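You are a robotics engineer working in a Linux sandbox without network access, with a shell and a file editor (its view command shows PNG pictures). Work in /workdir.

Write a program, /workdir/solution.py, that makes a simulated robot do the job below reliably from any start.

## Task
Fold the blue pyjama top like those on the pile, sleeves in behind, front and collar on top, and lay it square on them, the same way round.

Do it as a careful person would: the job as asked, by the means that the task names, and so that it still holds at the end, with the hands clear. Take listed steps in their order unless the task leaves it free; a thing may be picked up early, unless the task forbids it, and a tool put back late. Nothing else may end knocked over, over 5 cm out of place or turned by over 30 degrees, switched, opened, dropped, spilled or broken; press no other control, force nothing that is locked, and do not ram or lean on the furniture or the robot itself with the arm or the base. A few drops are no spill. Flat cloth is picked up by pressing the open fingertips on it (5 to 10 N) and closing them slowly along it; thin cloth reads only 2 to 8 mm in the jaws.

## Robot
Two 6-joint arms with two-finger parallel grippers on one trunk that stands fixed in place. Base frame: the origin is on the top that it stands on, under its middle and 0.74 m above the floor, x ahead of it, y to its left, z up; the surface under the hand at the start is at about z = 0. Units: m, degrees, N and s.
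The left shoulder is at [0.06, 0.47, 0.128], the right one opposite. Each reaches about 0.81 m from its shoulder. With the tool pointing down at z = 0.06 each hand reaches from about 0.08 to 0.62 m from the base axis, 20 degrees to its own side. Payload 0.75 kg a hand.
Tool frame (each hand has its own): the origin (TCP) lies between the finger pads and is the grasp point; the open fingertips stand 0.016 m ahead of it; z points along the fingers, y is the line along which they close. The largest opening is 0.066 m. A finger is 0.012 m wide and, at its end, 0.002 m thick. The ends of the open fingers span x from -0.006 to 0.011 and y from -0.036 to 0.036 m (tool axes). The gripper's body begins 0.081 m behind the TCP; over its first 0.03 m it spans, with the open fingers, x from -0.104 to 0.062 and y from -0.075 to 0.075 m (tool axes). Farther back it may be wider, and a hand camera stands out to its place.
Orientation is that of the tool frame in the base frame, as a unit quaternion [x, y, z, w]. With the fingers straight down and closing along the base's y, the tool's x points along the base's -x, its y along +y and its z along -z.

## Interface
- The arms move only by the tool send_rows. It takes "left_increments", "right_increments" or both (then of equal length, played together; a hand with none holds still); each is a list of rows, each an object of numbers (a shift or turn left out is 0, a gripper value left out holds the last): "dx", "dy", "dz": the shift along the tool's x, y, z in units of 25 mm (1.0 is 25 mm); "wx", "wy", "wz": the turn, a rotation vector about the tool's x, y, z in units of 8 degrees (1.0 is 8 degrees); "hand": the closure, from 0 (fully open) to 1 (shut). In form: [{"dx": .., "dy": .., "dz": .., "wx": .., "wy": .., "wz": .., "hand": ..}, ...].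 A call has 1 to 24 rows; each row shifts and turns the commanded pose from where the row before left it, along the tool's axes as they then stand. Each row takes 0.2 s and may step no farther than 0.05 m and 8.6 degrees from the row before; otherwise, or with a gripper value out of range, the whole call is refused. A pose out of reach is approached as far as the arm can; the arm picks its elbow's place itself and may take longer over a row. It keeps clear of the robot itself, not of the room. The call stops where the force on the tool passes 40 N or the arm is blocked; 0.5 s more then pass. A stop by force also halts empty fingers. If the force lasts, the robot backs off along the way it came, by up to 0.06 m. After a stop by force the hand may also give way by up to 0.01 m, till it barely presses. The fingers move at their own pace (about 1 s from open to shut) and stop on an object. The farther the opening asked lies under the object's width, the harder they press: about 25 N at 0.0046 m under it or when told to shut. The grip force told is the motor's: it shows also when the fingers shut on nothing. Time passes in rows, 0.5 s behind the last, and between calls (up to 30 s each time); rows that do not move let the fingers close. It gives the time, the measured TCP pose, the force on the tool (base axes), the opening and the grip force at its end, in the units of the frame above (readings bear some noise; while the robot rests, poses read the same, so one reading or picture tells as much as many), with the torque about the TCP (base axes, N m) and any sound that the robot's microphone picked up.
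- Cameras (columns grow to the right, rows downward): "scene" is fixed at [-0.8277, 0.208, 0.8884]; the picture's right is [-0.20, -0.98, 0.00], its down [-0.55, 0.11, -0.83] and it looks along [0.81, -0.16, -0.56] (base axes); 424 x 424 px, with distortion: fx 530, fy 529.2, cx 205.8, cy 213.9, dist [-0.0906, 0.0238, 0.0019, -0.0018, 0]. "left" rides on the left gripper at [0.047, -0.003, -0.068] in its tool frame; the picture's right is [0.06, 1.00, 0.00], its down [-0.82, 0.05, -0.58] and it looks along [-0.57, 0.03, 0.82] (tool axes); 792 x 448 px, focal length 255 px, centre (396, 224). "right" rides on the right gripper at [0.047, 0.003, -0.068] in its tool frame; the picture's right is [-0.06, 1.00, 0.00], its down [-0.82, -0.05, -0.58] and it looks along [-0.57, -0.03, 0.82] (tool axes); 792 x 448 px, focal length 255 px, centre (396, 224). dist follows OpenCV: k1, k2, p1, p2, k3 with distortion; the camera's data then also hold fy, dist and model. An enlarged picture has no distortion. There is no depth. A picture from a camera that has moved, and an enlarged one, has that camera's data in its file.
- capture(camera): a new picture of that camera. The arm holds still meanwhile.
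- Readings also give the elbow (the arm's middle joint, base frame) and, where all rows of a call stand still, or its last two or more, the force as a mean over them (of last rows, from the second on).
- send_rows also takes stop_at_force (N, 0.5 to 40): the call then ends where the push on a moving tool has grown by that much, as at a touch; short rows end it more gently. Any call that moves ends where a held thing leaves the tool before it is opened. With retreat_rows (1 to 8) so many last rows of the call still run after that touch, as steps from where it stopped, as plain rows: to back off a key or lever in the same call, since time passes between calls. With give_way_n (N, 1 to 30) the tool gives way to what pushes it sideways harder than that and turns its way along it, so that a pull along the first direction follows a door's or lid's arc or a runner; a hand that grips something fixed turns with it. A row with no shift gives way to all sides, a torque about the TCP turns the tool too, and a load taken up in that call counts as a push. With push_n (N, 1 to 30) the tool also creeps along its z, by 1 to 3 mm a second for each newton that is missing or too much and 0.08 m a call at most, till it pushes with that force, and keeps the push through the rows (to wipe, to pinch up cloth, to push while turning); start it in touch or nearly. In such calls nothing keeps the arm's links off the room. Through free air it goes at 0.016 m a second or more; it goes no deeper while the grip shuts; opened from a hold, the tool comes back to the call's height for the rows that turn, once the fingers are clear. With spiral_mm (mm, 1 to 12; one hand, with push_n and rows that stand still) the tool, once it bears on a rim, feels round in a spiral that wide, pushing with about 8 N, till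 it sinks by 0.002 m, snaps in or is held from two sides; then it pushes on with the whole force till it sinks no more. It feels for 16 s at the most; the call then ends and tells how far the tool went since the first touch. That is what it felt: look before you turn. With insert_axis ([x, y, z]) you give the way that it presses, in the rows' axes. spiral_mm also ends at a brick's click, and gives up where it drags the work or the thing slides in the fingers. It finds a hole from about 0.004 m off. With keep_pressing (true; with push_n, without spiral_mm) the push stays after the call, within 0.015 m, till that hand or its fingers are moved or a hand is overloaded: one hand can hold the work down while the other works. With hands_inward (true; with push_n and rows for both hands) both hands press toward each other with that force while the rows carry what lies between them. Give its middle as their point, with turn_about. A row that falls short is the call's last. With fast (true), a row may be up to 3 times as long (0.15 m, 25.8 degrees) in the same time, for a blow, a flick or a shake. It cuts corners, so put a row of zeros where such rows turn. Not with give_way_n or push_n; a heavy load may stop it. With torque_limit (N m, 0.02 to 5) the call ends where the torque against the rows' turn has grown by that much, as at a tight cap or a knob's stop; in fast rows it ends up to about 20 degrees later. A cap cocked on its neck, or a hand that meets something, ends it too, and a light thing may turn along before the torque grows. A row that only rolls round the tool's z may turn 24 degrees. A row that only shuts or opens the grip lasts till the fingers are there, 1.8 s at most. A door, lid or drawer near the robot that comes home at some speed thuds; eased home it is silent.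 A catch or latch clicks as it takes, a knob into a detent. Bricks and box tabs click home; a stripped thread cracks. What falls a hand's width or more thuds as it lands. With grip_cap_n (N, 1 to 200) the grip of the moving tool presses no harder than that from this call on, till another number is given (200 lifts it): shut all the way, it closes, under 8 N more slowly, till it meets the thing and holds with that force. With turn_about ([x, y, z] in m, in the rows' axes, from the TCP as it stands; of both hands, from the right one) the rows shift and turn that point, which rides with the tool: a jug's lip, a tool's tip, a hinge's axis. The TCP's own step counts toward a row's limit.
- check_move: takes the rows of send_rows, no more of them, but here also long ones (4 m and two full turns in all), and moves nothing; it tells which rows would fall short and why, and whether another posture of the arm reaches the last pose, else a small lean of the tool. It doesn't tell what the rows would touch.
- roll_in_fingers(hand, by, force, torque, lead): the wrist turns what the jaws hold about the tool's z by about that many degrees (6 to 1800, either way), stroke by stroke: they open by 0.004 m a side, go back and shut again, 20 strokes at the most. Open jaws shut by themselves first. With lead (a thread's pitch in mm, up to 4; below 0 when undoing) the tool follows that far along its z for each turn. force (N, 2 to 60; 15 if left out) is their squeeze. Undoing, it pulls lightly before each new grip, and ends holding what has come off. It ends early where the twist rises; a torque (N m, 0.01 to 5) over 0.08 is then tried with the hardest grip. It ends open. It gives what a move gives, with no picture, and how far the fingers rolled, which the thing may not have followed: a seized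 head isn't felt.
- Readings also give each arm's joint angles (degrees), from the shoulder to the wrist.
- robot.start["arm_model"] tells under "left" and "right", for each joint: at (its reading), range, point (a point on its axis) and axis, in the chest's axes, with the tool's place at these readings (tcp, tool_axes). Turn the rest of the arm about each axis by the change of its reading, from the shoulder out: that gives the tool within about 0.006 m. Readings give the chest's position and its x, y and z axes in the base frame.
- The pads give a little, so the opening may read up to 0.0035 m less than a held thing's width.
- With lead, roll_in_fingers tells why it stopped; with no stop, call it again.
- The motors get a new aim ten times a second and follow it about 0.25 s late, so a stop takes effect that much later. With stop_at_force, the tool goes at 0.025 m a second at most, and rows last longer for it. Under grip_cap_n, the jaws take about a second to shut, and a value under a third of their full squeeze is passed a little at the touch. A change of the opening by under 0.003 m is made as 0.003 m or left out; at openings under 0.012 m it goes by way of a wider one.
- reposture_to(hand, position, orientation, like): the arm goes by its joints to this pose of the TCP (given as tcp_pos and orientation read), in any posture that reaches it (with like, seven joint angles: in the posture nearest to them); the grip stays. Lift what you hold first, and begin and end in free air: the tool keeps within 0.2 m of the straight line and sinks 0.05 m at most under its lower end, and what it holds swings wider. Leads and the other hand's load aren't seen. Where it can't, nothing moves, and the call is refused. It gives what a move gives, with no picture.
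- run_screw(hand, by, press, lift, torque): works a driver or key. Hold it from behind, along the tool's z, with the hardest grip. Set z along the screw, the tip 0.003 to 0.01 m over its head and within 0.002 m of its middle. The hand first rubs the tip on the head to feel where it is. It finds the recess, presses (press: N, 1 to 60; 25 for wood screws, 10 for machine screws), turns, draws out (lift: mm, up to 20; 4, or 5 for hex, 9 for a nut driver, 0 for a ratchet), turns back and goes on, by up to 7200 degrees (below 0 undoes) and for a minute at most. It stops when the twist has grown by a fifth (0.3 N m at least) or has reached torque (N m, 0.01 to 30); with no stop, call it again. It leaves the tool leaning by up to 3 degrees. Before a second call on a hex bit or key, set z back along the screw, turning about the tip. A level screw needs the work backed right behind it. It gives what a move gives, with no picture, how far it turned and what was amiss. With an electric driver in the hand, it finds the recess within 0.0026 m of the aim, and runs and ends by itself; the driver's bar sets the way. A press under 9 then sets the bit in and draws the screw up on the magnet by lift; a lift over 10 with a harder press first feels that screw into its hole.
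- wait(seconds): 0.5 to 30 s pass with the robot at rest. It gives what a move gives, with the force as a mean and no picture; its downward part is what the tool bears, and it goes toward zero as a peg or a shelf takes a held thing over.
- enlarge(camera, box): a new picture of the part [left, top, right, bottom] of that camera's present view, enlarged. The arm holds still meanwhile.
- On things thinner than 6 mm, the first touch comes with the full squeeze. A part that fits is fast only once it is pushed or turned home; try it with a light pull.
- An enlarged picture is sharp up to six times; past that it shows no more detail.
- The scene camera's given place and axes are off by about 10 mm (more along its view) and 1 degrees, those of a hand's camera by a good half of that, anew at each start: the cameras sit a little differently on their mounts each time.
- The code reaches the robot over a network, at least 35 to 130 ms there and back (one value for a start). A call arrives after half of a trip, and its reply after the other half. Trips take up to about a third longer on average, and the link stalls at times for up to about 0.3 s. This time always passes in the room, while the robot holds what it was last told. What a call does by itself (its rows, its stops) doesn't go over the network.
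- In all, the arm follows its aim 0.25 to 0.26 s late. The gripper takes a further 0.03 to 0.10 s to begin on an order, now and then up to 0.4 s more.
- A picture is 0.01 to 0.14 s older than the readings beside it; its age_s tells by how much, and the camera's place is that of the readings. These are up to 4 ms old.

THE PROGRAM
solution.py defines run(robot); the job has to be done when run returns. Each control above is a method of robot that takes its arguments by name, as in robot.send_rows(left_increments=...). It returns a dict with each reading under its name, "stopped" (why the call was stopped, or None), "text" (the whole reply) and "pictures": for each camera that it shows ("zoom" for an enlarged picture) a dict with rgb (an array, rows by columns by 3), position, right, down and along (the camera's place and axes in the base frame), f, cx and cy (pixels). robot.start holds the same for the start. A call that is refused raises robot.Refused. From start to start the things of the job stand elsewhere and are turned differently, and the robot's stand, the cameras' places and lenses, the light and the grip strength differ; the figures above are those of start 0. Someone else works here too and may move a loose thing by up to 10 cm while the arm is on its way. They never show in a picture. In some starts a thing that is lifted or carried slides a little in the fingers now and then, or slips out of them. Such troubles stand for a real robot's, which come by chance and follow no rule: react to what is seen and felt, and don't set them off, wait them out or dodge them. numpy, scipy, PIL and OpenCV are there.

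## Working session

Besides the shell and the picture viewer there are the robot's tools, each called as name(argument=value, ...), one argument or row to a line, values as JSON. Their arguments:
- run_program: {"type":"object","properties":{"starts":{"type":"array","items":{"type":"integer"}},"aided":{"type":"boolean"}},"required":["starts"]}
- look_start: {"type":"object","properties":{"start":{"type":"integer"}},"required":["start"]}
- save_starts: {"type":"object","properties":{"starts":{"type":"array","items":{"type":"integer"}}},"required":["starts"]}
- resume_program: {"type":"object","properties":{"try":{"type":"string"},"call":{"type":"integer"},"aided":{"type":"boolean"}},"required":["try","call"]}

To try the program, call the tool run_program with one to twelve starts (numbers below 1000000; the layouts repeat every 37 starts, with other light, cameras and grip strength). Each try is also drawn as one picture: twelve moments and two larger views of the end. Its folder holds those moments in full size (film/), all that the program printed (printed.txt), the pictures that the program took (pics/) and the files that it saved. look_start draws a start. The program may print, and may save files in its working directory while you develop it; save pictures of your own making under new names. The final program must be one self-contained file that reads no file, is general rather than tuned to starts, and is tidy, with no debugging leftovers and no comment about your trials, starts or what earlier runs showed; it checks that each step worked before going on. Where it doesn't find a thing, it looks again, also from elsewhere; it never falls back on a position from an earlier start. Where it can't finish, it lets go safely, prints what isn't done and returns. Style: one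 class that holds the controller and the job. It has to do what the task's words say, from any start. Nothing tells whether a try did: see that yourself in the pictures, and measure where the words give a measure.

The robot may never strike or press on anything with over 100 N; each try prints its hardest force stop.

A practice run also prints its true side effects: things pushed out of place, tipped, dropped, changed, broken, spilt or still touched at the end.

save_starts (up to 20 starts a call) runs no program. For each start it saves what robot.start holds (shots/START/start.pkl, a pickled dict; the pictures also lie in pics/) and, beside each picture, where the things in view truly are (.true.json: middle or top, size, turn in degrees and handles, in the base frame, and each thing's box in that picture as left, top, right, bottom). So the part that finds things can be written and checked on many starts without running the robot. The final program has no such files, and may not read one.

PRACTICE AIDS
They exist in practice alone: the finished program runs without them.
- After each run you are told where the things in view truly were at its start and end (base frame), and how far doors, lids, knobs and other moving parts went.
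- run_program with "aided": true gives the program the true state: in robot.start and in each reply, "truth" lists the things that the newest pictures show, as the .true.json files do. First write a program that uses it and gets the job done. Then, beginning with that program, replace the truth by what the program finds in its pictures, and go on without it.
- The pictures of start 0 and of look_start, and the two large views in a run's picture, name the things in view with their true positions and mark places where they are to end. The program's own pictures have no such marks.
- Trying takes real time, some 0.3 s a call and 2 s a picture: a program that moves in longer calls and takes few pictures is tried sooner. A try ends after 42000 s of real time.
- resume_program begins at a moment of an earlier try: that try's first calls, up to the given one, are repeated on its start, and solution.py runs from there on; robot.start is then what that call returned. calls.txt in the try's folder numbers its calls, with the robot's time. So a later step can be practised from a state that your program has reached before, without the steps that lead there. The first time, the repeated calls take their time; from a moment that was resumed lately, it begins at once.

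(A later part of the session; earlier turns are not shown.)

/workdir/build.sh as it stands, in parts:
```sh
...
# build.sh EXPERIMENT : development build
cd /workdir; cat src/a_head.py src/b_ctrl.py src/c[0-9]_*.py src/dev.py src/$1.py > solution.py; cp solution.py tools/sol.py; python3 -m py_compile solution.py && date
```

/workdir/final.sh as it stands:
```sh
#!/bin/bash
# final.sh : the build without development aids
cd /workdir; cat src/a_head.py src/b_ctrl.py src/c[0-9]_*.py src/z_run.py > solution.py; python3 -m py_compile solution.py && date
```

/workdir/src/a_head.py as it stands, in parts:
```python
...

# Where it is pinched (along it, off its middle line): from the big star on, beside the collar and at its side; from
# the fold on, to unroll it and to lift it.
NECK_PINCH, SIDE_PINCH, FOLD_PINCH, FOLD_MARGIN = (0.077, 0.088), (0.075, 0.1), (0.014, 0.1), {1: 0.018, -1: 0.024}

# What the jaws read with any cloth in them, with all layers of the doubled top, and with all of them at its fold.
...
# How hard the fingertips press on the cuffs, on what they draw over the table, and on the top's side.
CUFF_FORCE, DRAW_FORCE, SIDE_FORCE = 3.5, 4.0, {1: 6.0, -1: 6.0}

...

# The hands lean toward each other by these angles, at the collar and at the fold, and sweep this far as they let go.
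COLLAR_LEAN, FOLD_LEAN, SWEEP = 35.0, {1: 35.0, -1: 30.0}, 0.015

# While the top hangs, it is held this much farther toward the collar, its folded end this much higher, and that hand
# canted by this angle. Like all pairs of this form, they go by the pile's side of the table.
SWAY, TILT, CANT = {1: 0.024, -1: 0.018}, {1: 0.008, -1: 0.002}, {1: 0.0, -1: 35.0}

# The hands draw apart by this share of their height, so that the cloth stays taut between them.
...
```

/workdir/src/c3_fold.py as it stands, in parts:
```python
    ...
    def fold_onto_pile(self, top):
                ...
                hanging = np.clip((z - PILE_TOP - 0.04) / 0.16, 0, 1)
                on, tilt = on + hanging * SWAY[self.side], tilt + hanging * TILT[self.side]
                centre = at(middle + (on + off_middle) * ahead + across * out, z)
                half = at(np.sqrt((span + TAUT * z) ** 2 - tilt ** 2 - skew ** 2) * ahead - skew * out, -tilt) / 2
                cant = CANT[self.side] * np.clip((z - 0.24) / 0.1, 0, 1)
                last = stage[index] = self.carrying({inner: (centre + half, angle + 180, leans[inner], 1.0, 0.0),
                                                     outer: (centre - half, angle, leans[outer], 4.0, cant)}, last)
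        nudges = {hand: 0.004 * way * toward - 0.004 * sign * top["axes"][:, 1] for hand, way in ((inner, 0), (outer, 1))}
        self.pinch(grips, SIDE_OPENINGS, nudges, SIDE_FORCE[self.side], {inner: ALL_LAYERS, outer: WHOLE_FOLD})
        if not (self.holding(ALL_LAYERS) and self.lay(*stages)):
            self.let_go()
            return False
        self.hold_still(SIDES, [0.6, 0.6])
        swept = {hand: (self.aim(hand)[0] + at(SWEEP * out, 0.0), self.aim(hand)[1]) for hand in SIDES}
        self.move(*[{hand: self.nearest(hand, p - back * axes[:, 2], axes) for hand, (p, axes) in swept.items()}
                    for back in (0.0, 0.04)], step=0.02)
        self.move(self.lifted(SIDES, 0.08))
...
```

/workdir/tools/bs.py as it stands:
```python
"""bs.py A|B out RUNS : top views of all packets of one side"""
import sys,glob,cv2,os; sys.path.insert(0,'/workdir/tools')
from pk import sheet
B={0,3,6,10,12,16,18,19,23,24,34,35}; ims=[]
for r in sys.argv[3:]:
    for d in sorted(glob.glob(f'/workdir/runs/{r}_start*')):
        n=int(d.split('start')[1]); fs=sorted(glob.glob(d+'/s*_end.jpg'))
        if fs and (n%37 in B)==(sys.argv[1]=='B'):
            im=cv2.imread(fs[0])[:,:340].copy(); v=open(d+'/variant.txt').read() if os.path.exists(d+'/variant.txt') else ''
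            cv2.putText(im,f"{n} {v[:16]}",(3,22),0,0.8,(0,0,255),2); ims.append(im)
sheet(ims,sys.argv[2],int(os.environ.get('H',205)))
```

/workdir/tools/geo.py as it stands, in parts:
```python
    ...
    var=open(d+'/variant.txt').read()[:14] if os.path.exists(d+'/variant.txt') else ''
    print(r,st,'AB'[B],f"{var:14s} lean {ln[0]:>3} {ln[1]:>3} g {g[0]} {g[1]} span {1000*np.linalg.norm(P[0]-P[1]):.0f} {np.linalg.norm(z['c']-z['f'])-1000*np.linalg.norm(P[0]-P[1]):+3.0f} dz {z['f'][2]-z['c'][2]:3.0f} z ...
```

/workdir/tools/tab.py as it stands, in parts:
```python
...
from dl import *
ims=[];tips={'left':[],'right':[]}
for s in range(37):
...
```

run_program(
  starts=[888,891,894,898,900,904,906,907,911,912,922,923],
  aided=true,
)

```text
start 888: the program ran to its end; ended at 296 s after 266 calls; force stops 0; side effects: pyjama pile was pushed out of place; picture: runs/057_start888/film.png
truly, at the start (base frame, m): blue pyjama top middle [0.176, 0.142, 0.028], its own corners (two of the hem, then the upper outer ends) [[0.2, 0.235, 0.004], [0.214, 0.025, 0.002], [0.168, 0.127, 0.001], [0.153, 0.139, 0.001]], the middle of its top edge [0.245, 0.11, 0.002], 16% lying open; dial middle [0.548, -0.64, 0.048], turned to 0.0 degrees (shut 0.0, open 355.0); kitchen timer middle [0.548, -0.64, 0.017], turned -105.0 degrees; folded pink pyjama top middle [0.159, -0.26, 0.039], turned -100.0 degrees; folded green pyjama top middle [0.171, -0.25, 0.013], turned -103.0 degrees
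truly, at the end (base frame, m): blue pyjama top middle [0.267, -0.209, 0.067], its own corners (two of the hem, then the upper outer ends) [[0.234, -0.195, 0.056], [0.305, -0.218, 0.057], [0.318, -0.132, 0.054], [0.177, -0.117, 0.053]], the middle of its top edge [0.256, -0.102, 0.054], 22% lying open; folded pink pyjama top middle [0.27, -0.198, 0.039], turned 11.0 degrees; folded green pyjama top middle [0.259, -0.209, 0.013], turned 6.0 degrees
truly, parts that move: dial turns from 0 (shut) to 355 (open) degrees: 0 at the start, 0 to 0 on the way, 0 at the end

start 891: the program ran to its end; ended at 329 s after 270 calls; force stops 0; side effects: pyjama pile was pushed out of place; picture: runs/057_start891/film.png
truly, at the start (base frame, m): blue pyjama top middle [0.177, 0.206, 0.028], its own corners (two of the hem, then the upper outer ends) [[0.148, 0.297, 0.004], [0.272, 0.127, 0.002], [0.178, 0.188, 0.001], [0.159, 0.191, 0.001]], the middle of its top edge [0.253, 0.215, 0.002], 15% lying open; dial middle [0.548, -0.54, 0.048], turned to 0.0 degrees (shut 0.0, open 355.0); kitchen timer middle [0.548, -0.54, 0.017], turned -105.0 degrees; folded pink pyjama top middle [0.23, -0.298, 0.039], turned -103.0 degrees; folded green pyjama top middle [0.242, -0.288, 0.013], turned -105.0 degrees
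truly, at the end (base frame, m): blue pyjama top middle [0.267, -0.219, 0.071], its own corners (two of the hem, then the upper outer ends) [[0.202, -0.231, 0.057], [0.292, -0.251, 0.053], [0.304, -0.149, 0.063], [0.22, -0.161, 0.061]], the middle of its top edge [0.247, -0.129, 0.06], 20% lying open; folded pink pyjama top middle [0.275, -0.202, 0.039], turned 11.0 degrees; folded green pyjama top middle [0.264, -0.214, 0.013], turned 7.0 degrees
truly, parts that move: dial turns from 0 (shut) to 355 (open) degrees: 0 at the start, 0 to 0 on the way, 0 at the end

start 894: the program ran to its end; ended at 303 s after 256 calls; force stops 0; side effects: pyjama pile was pushed out of place; picture: runs/057_start894/film.png
truly, at the start (base frame, m): blue pyjama top middle [0.189, 0.23, 0.028], its own corners (two of the hem, then the upper outer ends) [[0.187, 0.326, 0.004], [0.256, 0.128, 0.002], [0.185, 0.214, 0.001], [0.167, 0.222, 0.001]], the middle of its top edge [0.264, 0.218, 0.002], 15% lying open; dial middle [0.548, -0.54, 0.048], turned to 0.0 degrees (shut 0.0, open 355.0); kitchen timer middle [0.548, -0.54, 0.017], turned -105.0 degrees; folded pink pyjama top middle [0.235, -0.254, 0.039], turned -58.0 degrees; folded green pyjama top middle [0.23, -0.235, 0.013], turned -61.0 degrees
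truly, at the end (base frame, m): blue pyjama top middle [0.268, -0.239, 0.067], its own corners (two of the hem, then the upper outer ends) [[0.194, -0.234, 0.056], [0.319, -0.275, 0.054], [0.332, -0.168, 0.053], [0.221, -0.15, 0.053]], the middle of its top edge [0.277, -0.128, 0.06], 22% lying open; folded pink pyjama top middle [0.278, -0.218, 0.039], turned 0.0 degrees; folded green pyjama top middle [0.267, -0.217, 0.013], turned -4.0 degrees
truly, parts that move: dial turns from 0 (shut) to 355 (open) degrees: 0 at the start, 0 to 0 on the way, 0 at the end

start 898: the program ran to its end; ended at 348 s after 289 calls; force stops 0; side effects: pyjama pile was pushed out of place; picture: runs/057_start898/film.png
truly, at the start (base frame, m): blue pyjama top middle [0.174, 0.05, 0.028], its own corners (two of the hem, then the upper outer ends) [[0.204, 0.141, 0.004], [0.205, -0.069, 0.002], [0.165, 0.035, 0.001], [0.151, 0.049, 0.001]], the middle of its top edge [0.241, 0.014, 0.002], 16% lying open; dial middle [0.548, -0.64, 0.048], turned to 0.0 degrees (shut 0.0, open 355.0); kitchen timer middle [0.548, -0.64, 0.017], turned -105.0 degrees; folded pink pyjama top middle [0.206, -0.266, 0.039], turned -61.0 degrees; folded green pyjama top middle [0.199, -0.246, 0.013], turned -64.0 degrees
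truly, at the end (base frame, m): blue pyjama top middle [0.279, -0.218, 0.069], its own corners (two of the hem, then the upper outer ends) [[0.207, -0.238, 0.054], [0.287, -0.222, 0.061], [0.349, -0.153, 0.06], [0.213, -0.146, 0.053]], the middle of its top edge [0.267, -0.118, 0.06], 22% lying open; folded pink pyjama top middle [0.29, -0.208, 0.039], turned 8.0 degrees; folded green pyjama top middle [0.277, -0.22, 0.013], turned 4.0 degrees
truly, parts that move: dial turns from 0 (shut) to 355 (open) degrees: 0 at the start, 0 to 0 on the way, 0 at the end

start 900: the program ran to its end; ended at 327 s after 282 calls; force stops 0; side effects: pyjama pile was pushed out of place; picture: runs/057_start900/film.png
truly, at the start (base frame, m): blue pyjama top middle [0.086, 0.14, 0.028], its own corners (two of the hem, then the upper outer ends) [[0.085, 0.236, 0.004], [0.152, 0.037, 0.002], [0.081, 0.124, 0.001], [0.064, 0.132, 0.001]], the middle of its top edge [0.161, 0.127, 0.002], 15% lying open; dial middle [0.448, -0.64, 0.048], turned to 0.0 degrees (shut 0.0, open 355.0); kitchen timer middle [0.448, -0.64, 0.017], turned -105.0 degrees; folded pink pyjama top middle [0.119, -0.229, 0.039], turned -92.0 degrees; folded green pyjama top middle [0.125, -0.216, 0.013], turned -94.0 degrees
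truly, at the end (base frame, m): blue pyjama top middle [0.279, -0.216, 0.068], its own corners (two of the hem, then the upper outer ends) [[0.203, -0.244, 0.056], [0.292, -0.247, 0.053], [0.333, -0.144, 0.055], [0.214, -0.13, 0.054]], the middle of its top edge [0.266, -0.109, 0.051], 22% lying open; folded pink pyjama top middle [0.286, -0.209, 0.039], turned 11.0 degrees; folded green pyjama top middle [0.275, -0.219, 0.013], turned 7.0 degrees
truly, parts that move: dial turns from 0 (shut) to 355 (open) degrees: 0 at the start, 0 to 0 on the way, 0 at the end

start 904: the program ran to its end; ended at 323 s after 281 calls; force stops 0; side effects: pyjama pile was pushed out of place; picture: runs/057_start904/film.png
truly, at the start (base frame, m): blue pyjama top middle [0.157, 0.157, 0.028], its own corners (two of the hem, then the upper outer ends) [[0.205, 0.239, 0.004], [0.162, 0.034, 0.002], [0.145, 0.144, 0.001], [0.134, 0.16, 0.001]], the middle of its top edge [0.215, 0.107, 0.002], 16% lying open; dial middle [0.548, -0.54, 0.048], turned to 0.0 degrees (shut 0.0, open 355.0); kitchen timer middle [0.548, -0.54, 0.017], turned -105.0 degrees; folded pink pyjama top middle [0.234, -0.289, 0.039], turned -92.0 degrees; folded green pyjama top middle [0.24, -0.276, 0.013], turned -95.0 degrees
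truly, at the end (base frame, m): blue pyjama top middle [0.275, -0.195, 0.067], its own corners (two of the hem, then the upper outer ends) [[0.218, -0.167, 0.054], [0.285, -0.246, 0.053], [0.337, -0.132, 0.06], [0.233, -0.101, 0.053]], the middle of its top edge [0.29, -0.096, 0.052], 20% lying open; folded pink pyjama top middle [0.284, -0.196, 0.039], turned 1.0 degrees; folded green pyjama top middle [0.273, -0.193, 0.013], turned -4.0 degrees
truly, parts that move: dial turns from 0 (shut) to 355 (open) degrees: 0 at the start, 0 to 0 on the way, 0 at the end

start 906: the program ran to its end; ended at 359 s after 311 calls; force stops 0; side effects: pyjama pile was pushed out of place; picture: runs/057_start906/film.png
truly, at the start (base frame, m): blue pyjama top middle [0.151, 0.181, 0.028], its own corners (two of the hem, then the upper outer ends) [[0.16, 0.276, 0.004], [0.206, 0.072, 0.002], [0.145, 0.165, 0.001], [0.128, 0.175, 0.001]], the middle of its top edge [0.224, 0.16, 0.002], 15% lying open; dial middle [0.548, -0.54, 0.048], turned to 0.0 degrees (shut 0.0, open 355.0); kitchen timer middle [0.548, -0.54, 0.017], turned -105.0 degrees; folded pink pyjama top middle [0.138, -0.242, 0.039], turned -75.0 degrees; folded green pyjama top middle [0.129, -0.223, 0.013], turned -78.0 degrees
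truly, at the end (base frame, m): blue pyjama top middle [0.26, -0.231, 0.065], its own corners (two of the hem, then the upper outer ends) [[0.19, -0.255, 0.055], [0.335, -0.286, 0.054], [0.318, -0.158, 0.059], [0.2, -0.151, 0.053]], the middle of its top edge [0.243, -0.128, 0.059], 23% lying open; folded pink pyjama top middle [0.272, -0.204, 0.039], turned 5.0 degrees; folded green pyjama top middle [0.262, -0.21, 0.013], turned 1.0 degrees
truly, parts that move: dial turns from 0 (shut) to 355 (open) degrees: 0 at the start, 0 to 0 on the way, 0 at the end

start 907: the program ran to its end; ended at 298 s after 254 calls; force stops 0; side effects: pyjama pile was pushed out of place; picture: runs/057_start907/film.png
truly, at the start (base frame, m): blue pyjama top middle [0.15, 0.179, 0.028], its own corners (two of the hem, then the upper outer ends) [[0.147, 0.275, 0.004], [0.218, 0.078, 0.002], [0.146, 0.162, 0.001], [0.128, 0.17, 0.001]], the middle of its top edge [0.225, 0.168, 0.002], 16% lying open; dial middle [0.548, -0.54, 0.048], turned to 0.0 degrees (shut 0.0, open 355.0); kitchen timer middle [0.548, -0.54, 0.017], turned -105.0 degrees; folded pink pyjama top middle [0.249, -0.24, 0.039], turned -124.0 degrees; folded green pyjama top middle [0.266, -0.238, 0.013], turned -126.0 degrees
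truly, at the end (base frame, m): blue pyjama top middle [0.265, -0.218, 0.071], its own corners (two of the hem, then the upper outer ends) [[0.207, -0.187, 0.056], [0.275, -0.249, 0.053], [0.319, -0.155, 0.057], [0.211, -0.146, 0.056]], the middle of its top edge [0.258, -0.127, 0.06], 20% lying open; folded pink pyjama top middle [0.274, -0.205, 0.039], turned 3.0 degrees; folded green pyjama top middle [0.265, -0.202, 0.013], turned -4.0 degrees
truly, parts that move: dial turns from 0 (shut) to 355 (open) degrees: 0 at the start, 0 to 0 on the way, 0 at the end

start 911: the program ran to its end; ended at 306 s after 270 calls; force stops 0; side effects: pyjama pile was pushed out of place; picture: runs/057_start911/film.png
truly, at the start (base frame, m): blue pyjama top middle [0.131, 0.219, 0.028], its own corners (two of the hem, then the upper outer ends) [[0.106, 0.311, 0.004], [0.22, 0.135, 0.002], [0.13, 0.201, 0.001], [0.111, 0.205, 0.001]], the middle of its top edge [0.206, 0.224, 0.002], 16% lying open; dial middle [0.548, -0.54, 0.048], turned to 0.0 degrees (shut 0.0, open 355.0); kitchen timer middle [0.548, -0.54, 0.017], turned -105.0 degrees; folded pink pyjama top middle [0.245, -0.257, 0.039], turned -99.0 degrees; folded green pyjama top middle [0.256, -0.246, 0.013], turned -101.0 degrees
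truly, at the end (base frame, m): blue pyjama top middle [0.264, -0.219, 0.069], its own corners (two of the hem, then the upper outer ends) [[0.213, -0.199, 0.054], [0.261, -0.257, 0.061], [0.324, -0.138, 0.054], [0.209, -0.147, 0.053]], the middle of its top edge [0.252, -0.111, 0.058], 23% lying open; folded pink pyjama top middle [0.277, -0.199, 0.039], turned 12.0 degrees; folded green pyjama top middle [0.266, -0.209, 0.013], turned 7.0 degrees
truly, parts that move: dial turns from 0 (shut) to 355 (open) degrees: 0 at the start, 0 to 0 on the way, 0 at the end

start 912: the program ran to its end; ended at 349 s after 292 calls; force stops 0; side effects: pyjama pile was pushed out of place; picture: runs/057_start912/film.png
truly, at the start (base frame, m): blue pyjama top middle [0.176, 0.076, 0.028], its own corners (two of the hem, then the upper outer ends) [[0.178, 0.172, 0.004], [0.24, -0.028, 0.002], [0.171, 0.06, 0.001], [0.154, 0.068, 0.001]], the middle of its top edge [0.25, 0.061, 0.002], 15% lying open; dial middle [0.548, -0.64, 0.048], turned to 0.0 degrees (shut 0.0, open 355.0); kitchen timer middle [0.548, -0.64, 0.017], turned -105.0 degrees; folded pink pyjama top middle [0.255, -0.26, 0.039], turned -111.0 degrees; folded green pyjama top middle [0.269, -0.253, 0.013], turned -114.0 degrees
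truly, at the end (base frame, m): blue pyjama top middle [0.256, -0.214, 0.067], its own corners (two of the hem, then the upper outer ends) [[0.191, -0.217, 0.056], [0.259, -0.234, 0.062], [0.325, -0.146, 0.054], [0.191, -0.116, 0.053]], the middle of its top edge [0.273, -0.105, 0.05], 22% lying open; folded pink pyjama top middle [0.271, -0.207, 0.039], turned 4.0 degrees; folded green pyjama top middle [0.259, -0.213, 0.013], turned 0.0 degrees
truly, parts that move: dial turns from 0 (shut) to 355 (open) degrees: 0 at the start, 0 to 0 on the way, 0 at the end

start 922: the program ran to its end; ended at 328 s after 281 calls; force stops 0; side effects: pyjama pile was pushed out of place; picture: runs/057_start922/film.png
truly, at the start (base frame, m): blue pyjama top middle [0.182, 0.174, 0.028], its own corners (two of the hem, then the upper outer ends) [[0.21, 0.266, 0.004], [0.215, 0.056, 0.002], [0.173, 0.159, 0.001], [0.159, 0.172, 0.001]], the middle of its top edge [0.25, 0.139, 0.002], 15% lying open; dial middle [0.548, -0.54, 0.048], turned to 0.0 degrees (shut 0.0, open 355.0); kitchen timer middle [0.548, -0.54, 0.017], turned -105.0 degrees; folded pink pyjama top middle [0.18, -0.26, 0.039], turned -104.0 degrees; folded green pyjama top middle [0.192, -0.251, 0.013], turned -107.0 degrees
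truly, at the end (base frame, m): blue pyjama top middle [0.266, -0.223, 0.068], its own corners (two of the hem, then the upper outer ends) [[0.179, -0.187, 0.053], [0.269, -0.258, 0.053], [0.347, -0.158, 0.053], [0.235, -0.134, 0.055]], the middle of its top edge [0.277, -0.119, 0.054], 21% lying open; folded pink pyjama top middle [0.28, -0.217, 0.039], turned 0.0 degrees; folded green pyjama top middle [0.271, -0.218, 0.013], turned -3.0 degrees
truly, parts that move: dial turns from 0 (shut) to 355 (open) degrees: 0 at the start, 0 to 0 on the way, 0 at the end

start 923: the program ran to its end; ended at 361 s after 281 calls; force stops 0; side effects: pyjama pile was pushed out of place; picture: runs/057_start923/film.png
truly, at the start (base frame, m): blue pyjama top middle [0.154, 0.159, 0.028], its own corners (two of the hem, then the upper outer ends) [[0.186, 0.249, 0.004], [0.182, 0.04, 0.002], [0.144, 0.145, 0.001], [0.131, 0.158, 0.001]], the middle of its top edge [0.22, 0.121, 0.002], 16% lying open; dial middle [0.548, -0.54, 0.048], turned to 0.0 degrees (shut 0.0, open 355.0); kitchen timer middle [0.548, -0.54, 0.017], turned -105.0 degrees; folded pink pyjama top middle [0.249, -0.135, 0.039], turned -64.0 degrees; folded green pyjama top middle [0.241, -0.116, 0.013], turned -67.0 degrees
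truly, at the end (base frame, m): blue pyjama top middle [0.257, -0.217, 0.066], its own corners (two of the hem, then the upper outer ends) [[0.192, -0.229, 0.055], [0.282, -0.251, 0.063], [0.327, -0.132, 0.053], [0.186, -0.132, 0.054]], the middle of its top edge [0.252, -0.106, 0.054], 23% lying open; folded pink pyjama top middle [0.264, -0.199, 0.039], turned 5.0 degrees; folded green pyjama top middle [0.255, -0.203, 0.013], turned 1.0 degrees
truly, parts that move: dial turns from 0 (shut) to 355 (open) degrees: 0 at the start, 0 to 0 on the way, 0 at the end
```

```bash
cd /workdir; sed -i 's/\[:14\]/[:18]/; s/{var:14s}/{var:18s}/' tools/geo.py; python3 tools/geo.py 057 | cut -c1-200; for d in runs/057_start*; do echo ${d##*start} $(grep -E "press #[0-9]+ (45|52|60) " $d/log.txt | sed -E "s/ *press #[0-9]+ //; s/'left': /l/; s/'right': /r/") $(grep -c UNROLL $d/log.txt) $(grep -c PULLS $d/log.txt) $(grep sides $d/log.txt | cut -c1-90); done; H=250 python3 tools/bs.py B b57 057
```

```text
057 888 B 26 10 0 23 32 9    lean   7  30 g 3.8 7.2 span 153  +8 dz  16 z0: farsh ( -11  103  330) cuff ( -32   44   81) ncuff (  -5  -31  265) end farsh ( -76   97) 
057 891 B 21 10 5 14 32 9    lean  12  30 g 5.4 5.0 span 154 +17 dz  23 z0: farsh ( -14   81  338) cuff ( -81  -49   83) ncuff (  -8  -49  267) end farsh ( -46   51) 
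057 894 B 26 0 5 23 20 9     lean  25  30 g 4.4 6.8 span 156  +4 dz  21 z0: farsh ( -18   96  329) cuff ( -90   -6   79) ncuff (  -2  -50  274) end farsh ( -57   68) 
057 898 B 21 10 0 23 32 6    lean   7  30 g 4.5 7.2 span 158  +7 dz  18 z0: farsh ( -23   97  333) cuff (-106  -41   80) ncuff ( -23  -27  282) end farsh ( -68   72) 
057 900 B 21 0 5 14 32 9     lean   7  30 g 6.5 7.6 span 157 +15 dz  23 z0: farsh (   0  102  326) cuff ( -81   26   73) ncuff ( -19  -41  295) end farsh ( -55   90) 
057 904 B 21 0 0 23 20 9     lean  15  30 g 4.6 6.7 span 153  +7 dz  15 z0: farsh (   2  116  337) cuff ( -89    8   70) ncuff (   8   -9  276) end farsh ( -49   96) 
057 906 B 26 0 0 14 32 6     lean  20  30 g 4.2 6.5 span 153  +8 dz  22 z0: farsh ( -25   73  329) cuff ( -79  -65   77) ncuff (  28    2  282) end farsh ( -67   59) 
057 907 B 26 10 0 14 20 9    lean  12  30 g 6.9 6.2 span 149 +10 dz  14 z0: farsh (  -8   96  330) cuff ( -90   34   73) ncuff (  10  -42  275) end farsh ( -60   62) 
057 911 B 26 10 5 14 20 6    lean  18  30 g 4.9 8.0 span 149 +14 dz  24 z0: farsh ( -23   89  338) cuff ( -83   26   84) ncuff ( -26  -56  285) end farsh ( -56   65) 
057 912 B 21 10 5 23 20 6    lean   7  30 g 4.4 8.0 span 159  +4 dz  20 z0: farsh (  -8  114  336) cuff ( -95  -13   73) ncuff ( -29  -28  281) end farsh ( -74   95) 
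057 922 B 26 0 5 23 32 6     lean  15  30 g 4.7 6.5 span 155  +8 dz  14 z0: farsh ( -11   96  324) cuff (-106   36   73) ncuff ( -19  -20  278) end farsh ( -45   83) 
057 923 B 21 0 0 14 20 6     lean  10  30 g 5.1 6.4 span 156  +4 dz  16 z0: farsh (   0   96  334) cuff ( -84  -47   80) ncuff (  -2  -37  273) end farsh ( -72   74) 
888 45 {l3.8, r7.2} 0 1 sides [(66, 109, 97), (88, 112, 94), (-68, 110, 99), (-10, 91, 88)] pile [ 0.27 -0.198
891 45 {l5.4, r5.0} 0 1 sides [(-64, 106, 92), (-50, 105, 88), (-58, 95, 80), (-42, 106, 89)] pile [ 0.275 -0.2
894 45 {l4.4, r6.8} 0 1 sides [(54, 106, 99), (50, 112, 92), (-52, 108, 103), (-50, 103, 93)] pile [ 0.278 -0.2
898 45 {l4.5, r7.2} 0 1 sides [(-44, 111, 103), (50, 114, 97), (-56, 104, 95), (-4, 92, 86)] pile [ 0.29 -0.20
900 45 {l6.5, r7.6} 0 1 sides [(-62, 112, 105), (46, 115, 98), (-88, 108, 82), (66, 94, 87)] pile [ 0.286 -0.20
904 45 {l4.6, r6.7} 0 1 sides [(78, 107, 94), (36, 115, 97), (-88, 99, 84), (56, 87, 82)] pile [ 0.284 -0.196
906 45 {l4.2, r6.5} 0 1 sides [(-72, 105, 91), (60, 98, 89), (-54, 122, 113), (-44, 125, 104)] pile [ 0.272 -0.
907 45 {l6.9, r6.2} 0 1 sides [(-62, 113, 98), (56, 102, 86), (-60, 105, 87), (64, 95, 90)] pile [ 0.274 -0.205
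911 45 {l4.9, r3.7} 52 {r8.0} 0 1 sides [(-62, 119, 103), (-14, 102, 94), (12, 109, 96), (-40, 102, 90)] pile [ 0.277 -0.
912 45 {l4.4, r8.0} 0 1 sides [(68, 107, 94), (72, 109, 95), (-82, 109, 94), (64, 94, 82)] pile [ 0.271 -0.207
922 45 {l4.7, r6.5} 0 1 sides [(66, 107, 93), (58, 114, 96), (-8, 109, 90), (-52, 92, 83)] pile [ 0.28 -0.217
923 45 {l5.1, r6.4} 0 1 sides [(64, 110, 99), (48, 107, 91), (-60, 115, 104), (-20, 108, 99)] pile [ 0.264 -0.1
```

View /workdir/v/b57.png

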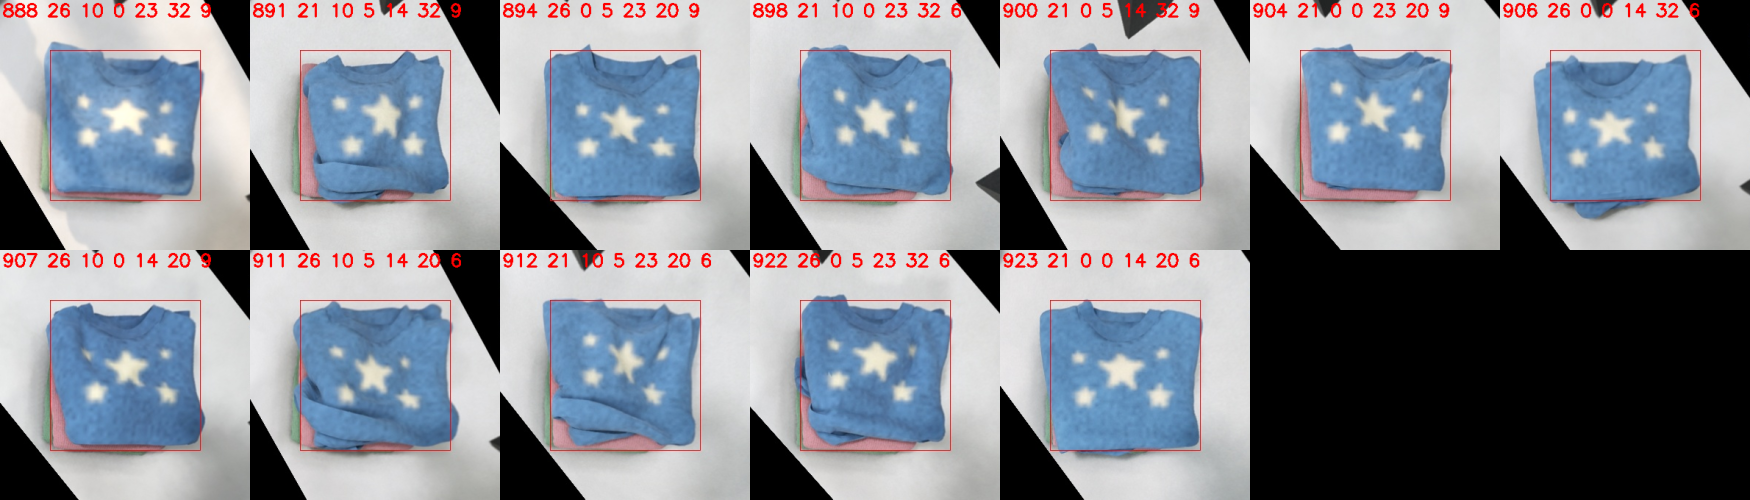

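```bash
cd /workdir; python3 - <<'E'
p='src/a_head.py'; s=open(p).read()
s=s.replace('3.5, 4.0, {1: 6.0, -1: 6.0}','3.5, 4.0, 6.0')
s=s.replace('''# Where it is pinched (along it, off its middle line): from the big star on, beside the collar and at its side; from
# the fold on, to unroll it and to lift it.
NECK_PINCH, SIDE_PINCH, FOLD_PINCH, FOLD_MARGIN = (0.077, 0.088), (0.075, 0.1), (0.014, 0.1), {1: 0.018, -1: 0.024}
''','''# Where it is pinched, along it and off its middle line: at its neck and side from the big star on, and from its fold on.
NECK_PINCH, SIDE_PINCH, FOLD_PINCH = (0.077, 0.088), (0.075, 0.101), (0.014, 0.1)
''')
s=s.replace('''# The hands lean toward each other by these angles, at the collar and at the fold, and sweep this far as they let go.
COLLAR_LEAN, FOLD_LEAN, SWEEP = 35.0, {1: 35.0, -1: 30.0}, 0.015

# While the top hangs, it is held this much farther toward the collar, its folded end this much higher, and that hand
# canted by this angle. Like all pairs of this form, they go by the pile's side of the table.
SWAY, TILT, CANT = {1: 0.024, -1: 0.018}, {1: 0.008, -1: 0.002}, {1: 0.0, -1: 35.0}
''','''# The hand at the collar leans toward the other by this angle. Both sweep this far outward as they let go.
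COLLAR_LEAN, SWEEP = 35.0, 0.015

# By the pile's side of the table: how far from the fold the other hand pinches, how it leans, and how it cants aloft.
FOLD_MARGIN, FOLD_LEAN, CANT = {1: 0.018, -1: 0.024}, {1: 35.0, -1: 30.0}, {1: 0.0, -1: 35.0}

# Likewise, how much farther toward the collar the top is held while it hangs, and how much higher its folded end.
SWAY, TILT = {1: 0.024, -1: 0.017}, {1: 0.008, -1: -0.003}
''')
open(p,'w').write(s)
p='src/c3_fold.py'; s=open(p).read()
s=s.replace('SIDE_FORCE[self.side]','SIDE_FORCE')
open(p,'w').write(s)
E
cat src/e26.py; ./build.sh e26; timeout 550 python3 tools/t12.py 2>&1 | cut -c1-200
```

```text
PLAN = {777 + 9: dict(AGAIN=1, RUCK=1), 777 + 18: dict(AGAIN=1, RUCK=1), 777 + 33: dict(AGAIN=1), 777 + 3: dict(AGAIN=2)}
def experiment(f):
    o = PLAN.get(f.number(), {}); globals().update(o); print(o); open("variant.txt", "w").write(str(o)); f.tag = "heap"
    try:
        print("NEAT", f.fold())
    except GiveUp:
        print(traceback.format_exc()); f.let_go()
    print("BACK", f.put_pile_back()); f.finish(False)
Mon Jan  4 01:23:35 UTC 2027
0 -1 ok [ 0.273 -0.187 -7.117] t 259 cpu 4 [] []
1 1 ok [  0.27    0.201 180.992] t 266 cpu 4 [] []
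2 1 ok [  0.25    0.217 176.064] t 265 cpu 4 [] []
3 -1 ok [ 0.261 -0.215  5.007] t 264 cpu 4 [] []
4 1 ok [  0.275   0.214 180.825] t 262 cpu 4 [] []
5 1 ok [  0.251   0.19  182.47 ] t 268 cpu 4 [] []
6 -1 ok [ 0.255 -0.204 -0.813] t 264 cpu 4 [] []
7 1 ok [  0.261   0.195 186.798] t 273 cpu 4 [] []
8 1 ok [  0.243   0.218 183.666] t 268 cpu 4 [] []
9 1 ok [  0.245   0.188 187.105] t 271 cpu 4 [] []
10 -1 ok [ 0.264 -0.225  2.914] t 262 cpu 4 [] []
11 1 ok [  0.246   0.211 186.101] t 265 cpu 4 [] []
12 -1 ok [ 0.289 -0.208  1.79 ] t 263 cpu 4 [] []
13 1 ok [  0.27    0.22  183.207] t 263 cpu 4 [] []
14 1 ok [  0.27    0.188 186.51 ] t 264 cpu 4 [] []
15 1 ok [  0.265   0.192 177.925] t 262 cpu 4 [] []
16 -1 ok [ 0.257 -0.2   -2.392] t 262 cpu 5 [] []
17 1 ok [  0.272   0.21  186.205] t 262 cpu 5 [] []
18 -1 ok [ 0.293 -0.215 -4.863] t 262 cpu 4 [] []
19 -1 ok [ 0.281 -0.22  -2.475] t 262 cpu 4 [] []
20 1 ok [  0.26    0.219 184.529] t 263 cpu 4 [] []
21 1 ok [  0.241   0.193 175.676] t 263 cpu 5 [] []
22 1 ok [  0.276   0.216 185.823] t 269 cpu 5 [] []
23 -1 ok [ 0.281 -0.205 -8.458] t 263 cpu 5 [] []
24 -1 ok [ 0.273 -0.194 -4.1  ] t 261 cpu 5 [] []
25 1 ok [  0.276   0.201 175.905] t 263 cpu 5 [] []
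26 1 ok [  0.245   0.201 174.638] t 269 cpu 5 [] []
27 1 ok [  0.262   0.213 180.431] t 262 cpu 5 [] []
28 1 ok [  0.245   0.225 185.166] t 267 cpu 5 [] []
29 1 ok [  0.252   0.205 170.334] t 263 cpu 5 [] []
30 1 ok [  0.267   0.203 174.186] t 263 cpu 5 [] []
31 1 ok [  0.277   0.195 186.981] t 267 cpu 5 [] []
32 1 ok [  0.252   0.215 170.53 ] t 265 cpu 5 [] []
33 1 ok [  0.227   0.194 181.241] t 262 cpu 5 [] []
34 -1 ok [ 0.287 -0.196  2.036] t 262 cpu 5 [] []
35 -1 ok [ 0.256 -0.186  0.8  ] t 259 cpu 4 [] []
36 1 ok [  0.238   0.192 183.494] t 272 cpu 5 [] []
```

```bash
cd /workdir; ./final.sh; rm -rf src_058; cp -r src src_058; python3 -m pyflakes solution.py 2>&1 | head; awk 'length>125' solution.py | wc -l; wc solution.py; grep -n -i -E "truth|open\(|pickle|debug|trial" solution.py
```

```text
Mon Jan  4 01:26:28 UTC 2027
python3.13: No module named pyflakes
1
 1409  9488 75899 solution.py
```

run_program(
  starts=[1074,1077,1080,1083,1086,1089,1092,1095,1098,1101,1104,1107],
)

```text
start 1074: the program ran to its end; ended at 364 s after 281 calls; force stops 0; side effects: none; picture: runs/058_start1074/film.png
truly, at the start (base frame, m): blue pyjama top middle [0.333, -0.177, 0.028], its own corners (two of the hem, then the upper outer ends) [[0.315, -0.271, 0.004], [0.288, -0.063, 0.002], [0.341, -0.161, 0.001], [0.356, -0.173, 0.001]], the middle of its top edge [0.262, -0.15, 0.002], 16% lying open; folded pink pyjama top middle [0.292, 0.268, 0.039], turned 69.0 degrees; folded green pyjama top middle [0.278, 0.261, 0.013], turned 66.0 degrees
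truly, at the end (base frame, m): blue pyjama top middle [0.33, 0.243, 0.068], its own corners (two of the hem, then the upper outer ends) [[0.311, 0.168, 0.055], [0.367, 0.26, 0.056], [0.308, 0.324, 0.061], [0.23, 0.214, 0.053]], the middle of its top edge [0.247, 0.279, 0.058], 23% lying open; folded pink pyjama top middle [0.322, 0.261, 0.039], turned 73.0 degrees; folded green pyjama top middle [0.312, 0.259, 0.013], turned 70.0 degrees
truly, parts that move: dial turns from 0 (shut) to 355 (open) degrees: 0 at the start, 0 to 0 on the way, 0 at the end

start 1077: the program ran to its end; ended at 334 s after 245 calls; force stops 0; side effects: none; picture: runs/058_start1077/film.png
truly, at the start (base frame, m): blue pyjama top middle [0.194, -0.155, 0.028], its own corners (two of the hem, then the upper outer ends) [[0.165, -0.246, 0.004], [0.163, -0.036, 0.002], [0.203, -0.14, 0.001], [0.217, -0.154, 0.001]], the middle of its top edge [0.127, -0.119, 0.002], 15% lying open; folded pink pyjama top middle [0.132, 0.214, 0.039], turned 82.0 degrees; folded green pyjama top middle [0.122, 0.203, 0.013], turned 79.0 degrees
truly, at the end (base frame, m): blue pyjama top middle [0.156, 0.219, 0.067], its own corners (two of the hem, then the upper outer ends) [[0.173, 0.146, 0.055], [0.184, 0.257, 0.061], [0.102, 0.283, 0.061], [0.063, 0.155, 0.053]], the middle of its top edge [0.049, 0.228, 0.059], 23% lying open
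truly, parts that move: dial turns from 0 (shut) to 355 (open) degrees: 0 at the start, 0 to 0 on the way, 0 at the end

start 1080: the program ran to its end; ended at 406 s after 305 calls; force stops 0; side effects: none; picture: runs/058_start1080/film.png
truly, at the start (base frame, m): blue pyjama top middle [0.28, -0.08, 0.028], its own corners (two of the hem, then the upper outer ends) [[0.293, -0.174, 0.004], [0.201, 0.015, 0.002], [0.283, -0.062, 0.001], [0.301, -0.068, 0.001]], the middle of its top edge [0.204, -0.076, 0.002], 15% lying open; folded pink pyjama top middle [0.305, 0.389, 0.039], turned 118.0 degrees; folded green pyjama top middle [0.313, 0.37, 0.013], turned 115.0 degrees
truly, at the end (base frame, m): blue pyjama top middle [0.323, 0.412, 0.068], its own corners (two of the hem, then the upper outer ends) [[0.364, 0.385, 0.054], [0.33, 0.437, 0.061], [0.241, 0.432, 0.053], [0.275, 0.323, 0.053]], the middle of its top edge [0.237, 0.353, 0.059], 23% lying open; folded pink pyjama top middle [0.303, 0.4, 0.039], turned 128.0 degrees; folded green pyjama top middle [0.31, 0.386, 0.013], turned 125.0 degrees
truly, parts that move: dial turns from 0 (shut) to 355 (open) degrees: 0 at the start, 0 to 0 on the way, 0 at the end

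start 1083: the program ran to its end; ended at 352 s after 273 calls; force stops 0; side effects: none; picture: runs/058_start1083/film.png
truly, at the start (base frame, m): blue pyjama top middle [0.174, 0.05, 0.028], its own corners (two of the hem, then the upper outer ends) [[0.204, 0.141, 0.004], [0.205, -0.069, 0.002], [0.165, 0.035, 0.001], [0.151, 0.049, 0.001]], the middle of its top edge [0.241, 0.014, 0.002], 16% lying open; dial middle [0.548, -0.64, 0.048], turned to 0.0 degrees (shut 0.0, open 355.0); folded pink pyjama top middle [0.206, -0.266, 0.039], turned -61.0 degrees; folded green pyjama top middle [0.199, -0.246, 0.013], turned -64.0 degrees
truly, at the end (base frame, m): blue pyjama top middle [0.179, -0.276, 0.068], its own corners (two of the hem, then the upper outer ends) [[0.192, -0.22, 0.055], [0.137, -0.306, 0.053], [0.27, -0.287, 0.053], [0.195, -0.189, 0.053]], the middle of its top edge [0.26, -0.222, 0.059], 23% lying open; dial middle [0.548, -0.64, 0.048], turned to 0.0 degrees (shut 0.0, open 355.0); kitchen timer middle [0.548, -0.64, 0.017], turned -105.0 degrees; folded pink pyjama top middle [0.193, -0.276, 0.039], turned -52.0 degrees
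truly, parts that move: dial turns from 0 (shut) to 355 (open) degrees: 0 at the start, 0 to 0 on the way, 0 at the end

start 1086: the program ran to its end; ended at 436 s after 327 calls; force stops 0; side effects: none; picture: runs/058_start1086/film.png
truly, at the start (base frame, m): blue pyjama top middle [0.308, 0.023, 0.028], its own corners (two of the hem, then the upper outer ends) [[0.283, -0.07, 0.004], [0.271, 0.14, 0.002], [0.317, 0.038, 0.001], [0.331, 0.025, 0.001]], the middle of its top edge [0.239, 0.056, 0.002], 16% lying open; folded pink pyjama top middle [0.319, 0.517, 0.039], turned 111.0 degrees; folded green pyjama top middle [0.329, 0.498, 0.013], turned 108.0 degrees
truly, at the end (base frame, m): blue pyjama top middle [0.344, 0.512, 0.068], its own corners (two of the hem, then the upper outer ends) [[0.338, 0.472, 0.056], [0.332, 0.55, 0.063], [0.267, 0.546, 0.053], [0.271, 0.434, 0.053]], the middle of its top edge [0.241, 0.486, 0.059], 22% lying open; folded pink pyjama top middle [0.328, 0.516, 0.039], turned 109.0 degrees; folded green pyjama top middle [0.341, 0.504, 0.013], turned 110.0 degrees
truly, parts that move: dial turns from 0 (shut) to 355 (open) degrees: 0 at the start, 0 to 0 on the way, 0 at the end

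start 1089: the program ran to its end; ended at 362 s after 284 calls; force stops 0; side effects: none; picture: runs/058_start1089/film.png
truly, at the start (base frame, m): blue pyjama top middle [0.157, 0.157, 0.028], its own corners (two of the hem, then the upper outer ends) [[0.205, 0.239, 0.004], [0.162, 0.034, 0.002], [0.145, 0.144, 0.001], [0.134, 0.16, 0.001]], the middle of its top edge [0.215, 0.107, 0.002], 16% lying open; dial middle [0.548, -0.54, 0.048], turned to 0.0 degrees (shut 0.0, open 355.0); kitchen timer middle [0.548, -0.54, 0.017], turned -105.0 degrees; folded pink pyjama top middle [0.234, -0.289, 0.039], turned -92.0 degrees; folded green pyjama top middle [0.24, -0.276, 0.013], turned -95.0 degrees
truly, at the end (base frame, m): blue pyjama top middle [0.21, -0.277, 0.066], its own corners (two of the hem, then the upper outer ends) [[0.22, -0.219, 0.057], [0.172, -0.31, 0.053], [0.282, -0.331, 0.058], [0.308, -0.218, 0.053]], the middle of its top edge [0.321, -0.285, 0.05], 22% lying open; dial middle [0.548, -0.54, 0.048], turned to 0.0 degrees (shut 0.0, open 355.0); kitchen timer middle [0.548, -0.54, 0.017], turned -105.0 degrees; folded pink pyjama top middle [0.218, -0.284, 0.039], turned -88.0 degrees; folded green pyjama top middle [0.215, -0.278, 0.013], turned -90.0 degrees
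truly, parts that move: dial turns from 0 (shut) to 355 (open) degrees: 0 at the start, 0 to 0 on the way, 0 at the end

start 1092: the program ran to its end; ended at 371 s after 287 calls; force stops 0; side effects: none; picture: runs/058_start1092/film.png
truly, at the start (base frame, m): blue pyjama top middle [0.15, 0.179, 0.028], its own corners (two of the hem, then the upper outer ends) [[0.147, 0.275, 0.004], [0.218, 0.078, 0.002], [0.146, 0.162, 0.001], [0.128, 0.17, 0.001]], the middle of its top edge [0.225, 0.168, 0.002], 16% lying open; dial middle [0.548, -0.54, 0.048], turned to 0.0 degrees (shut 0.0, open 355.0); kitchen timer middle [0.548, -0.54, 0.017], turned -105.0 degrees; folded pink pyjama top middle [0.249, -0.24, 0.039], turned -124.0 degrees; folded green pyjama top middle [0.266, -0.238, 0.013], turned -126.0 degrees
truly, at the end (base frame, m): blue pyjama top middle [0.242, -0.216, 0.065], its own corners (two of the hem, then the upper outer ends) [[0.285, -0.149, 0.056], [0.199, -0.237, 0.06], [0.273, -0.312, 0.053], [0.358, -0.204, 0.054]], the middle of its top edge [0.327, -0.294, 0.056], 24% lying open; dial middle [0.548, -0.54, 0.048], turned to 0.0 degrees (shut 0.0, open 355.0); kitchen timer middle [0.548, -0.54, 0.017], turned -105.0 degrees; folded pink pyjama top middle [0.253, -0.237, 0.039], turned -124.0 degrees
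truly, parts that move: dial turns from 0 (shut) to 355 (open) degrees: 0 at the start, 0 to 0 on the way, 0 at the end

start 1095: the program ran to its end; ended at 317 s after 246 calls; force stops 0; side effects: none; picture: runs/058_start1095/film.png
truly, at the start (base frame, m): blue pyjama top middle [0.153, -0.102, 0.028], its own corners (two of the hem, then the upper outer ends) [[0.118, -0.191, 0.004], [0.129, 0.018, 0.002], [0.163, -0.088, 0.001], [0.176, -0.102, 0.001]], the middle of its top edge [0.088, -0.062, 0.002], 16% lying open; folded pink pyjama top middle [0.156, 0.224, 0.039], turned 109.0 degrees; folded green pyjama top middle [0.166, 0.205, 0.013], turned 106.0 degrees
truly, at the end (base frame, m): blue pyjama top middle [0.178, 0.233, 0.07], its own corners (two of the hem, then the upper outer ends) [[0.164, 0.19, 0.055], [0.169, 0.297, 0.053], [0.103, 0.28, 0.055], [0.12, 0.143, 0.058]], the middle of its top edge [0.086, 0.207, 0.059], 22% lying open
truly, parts that move: dial turns from 0 (shut) to 355 (open) degrees: 0 at the start, 0 to 0 on the way, 0 at the end

start 1098: the program ran to its end; ended at 380 s after 302 calls; force stops 0; side effects: none; picture: runs/058_start1098/film.png
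truly, at the start (base frame, m): blue pyjama top middle [0.304, 0.0, 0.028], its own corners (two of the hem, then the upper outer ends) [[0.28, -0.093, 0.004], [0.266, 0.117, 0.002], [0.312, 0.015, 0.001], [0.327, 0.003, 0.001]], the middle of its top edge [0.235, 0.032, 0.002], 16% lying open; folded pink pyjama top middle [0.327, 0.395, 0.039], turned 59.0 degrees; folded green pyjama top middle [0.311, 0.392, 0.013], turned 56.0 degrees
truly, at the end (base frame, m): blue pyjama top middle [0.343, 0.387, 0.067], its own corners (two of the hem, then the upper outer ends) [[0.327, 0.349, 0.054], [0.398, 0.405, 0.056], [0.325, 0.469, 0.053], [0.222, 0.371, 0.053]], the middle of its top edge [0.259, 0.454, 0.059], 24% lying open; folded pink pyjama top middle [0.335, 0.399, 0.039], turned 59.0 degrees
truly, parts that move: dial turns from 0 (shut) to 355 (open) degrees: 0 at the start, 0 to 0 on the way, 0 at the end

start 1101: the program ran to its end; ended at 358 s after 277 calls; force stops 0; side effects: none; picture: runs/058_start1101/film.png
truly, at the start (base frame, m): blue pyjama top middle [0.297, -0.107, 0.028], its own corners (two of the hem, then the upper outer ends) [[0.297, -0.203, 0.004], [0.232, -0.004, 0.002], [0.302, -0.091, 0.001], [0.319, -0.099, 0.001]], the middle of its top edge [0.222, -0.093, 0.002], 16% lying open; folded pink pyjama top middle [0.25, 0.288, 0.039], turned 125.0 degrees; folded green pyjama top middle [0.255, 0.269, 0.013], turned 122.0 degrees
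truly, at the end (base frame, m): blue pyjama top middle [0.272, 0.296, 0.066], its own corners (two of the hem, then the upper outer ends) [[0.292, 0.247, 0.054], [0.273, 0.339, 0.066], [0.175, 0.305, 0.053], [0.238, 0.181, 0.053]], the middle of its top edge [0.172, 0.244, 0.059], 24% lying open; folded pink pyjama top middle [0.257, 0.298, 0.039], turned 129.0 degrees; folded green pyjama top middle [0.262, 0.281, 0.013], turned 124.0 degrees
truly, parts that move: dial turns from 0 (shut) to 355 (open) degrees: 0 at the start, 0 to 0 on the way, 0 at the end

start 1104: the program ran to its end; ended at 364 s after 281 calls; force stops 0; side effects: none; picture: runs/058_start1104/film.png
truly, at the start (base frame, m): blue pyjama top middle [0.276, -0.093, 0.028], its own corners (two of the hem, then the upper outer ends) [[0.278, -0.189, 0.004], [0.209, 0.009, 0.002], [0.28, -0.077, 0.001], [0.298, -0.085, 0.001]], the middle of its top edge [0.201, -0.081, 0.002], 16% lying open; folded pink pyjama top middle [0.214, 0.238, 0.039], turned 64.0 degrees; folded green pyjama top middle [0.199, 0.232, 0.013], turned 62.0 degrees
truly, at the end (base frame, m): blue pyjama top middle [0.24, 0.217, 0.066], its own corners (two of the hem, then the upper outer ends) [[0.234, 0.147, 0.055], [0.299, 0.266, 0.064], [0.209, 0.289, 0.061], [0.128, 0.191, 0.053]], the middle of its top edge [0.148, 0.268, 0.059], 23% lying open; folded pink pyjama top middle [0.232, 0.227, 0.039], turned 68.0 degrees
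truly, parts that move: dial turns from 0 (shut) to 355 (open) degrees: 0 at the start, 0 to 0 on the way, 0 at the end

start 1107: the program ran to its end; ended at 375 s after 302 calls; force stops 0; side effects: none; picture: runs/058_start1107/film.png
truly, at the start (base frame, m): blue pyjama top middle [0.182, 0.174, 0.028], its own corners (two of the hem, then the upper outer ends) [[0.21, 0.266, 0.004], [0.215, 0.056, 0.002], [0.173, 0.159, 0.001], [0.159, 0.172, 0.001]], the middle of its top edge [0.25, 0.139, 0.002], 15% lying open; dial middle [0.548, -0.54, 0.048], turned to 0.0 degrees (shut 0.0, open 355.0); kitchen timer middle [0.548, -0.54, 0.017], turned -105.0 degrees; folded pink pyjama top middle [0.18, -0.26, 0.039], turned -104.0 degrees; folded green pyjama top middle [0.192, -0.251, 0.013], turned -107.0 degrees
truly, at the end (base frame, m): blue pyjama top middle [0.169, -0.232, 0.067], its own corners (two of the hem, then the upper outer ends) [[0.194, -0.189, 0.054], [0.114, -0.243, 0.053], [0.218, -0.315, 0.062], [0.277, -0.188, 0.059]], the middle of its top edge [0.274, -0.262, 0.049], 22% lying open; dial middle [0.548, -0.54, 0.048], turned to 0.0 degrees (shut 0.0, open 355.0); kitchen timer middle [0.548, -0.54, 0.017], turned -105.0 degrees
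truly, parts that move: dial turns from 0 (shut) to 355 (open) degrees: 0 at the start, 0 to 0 on the way, 0 at the end
```

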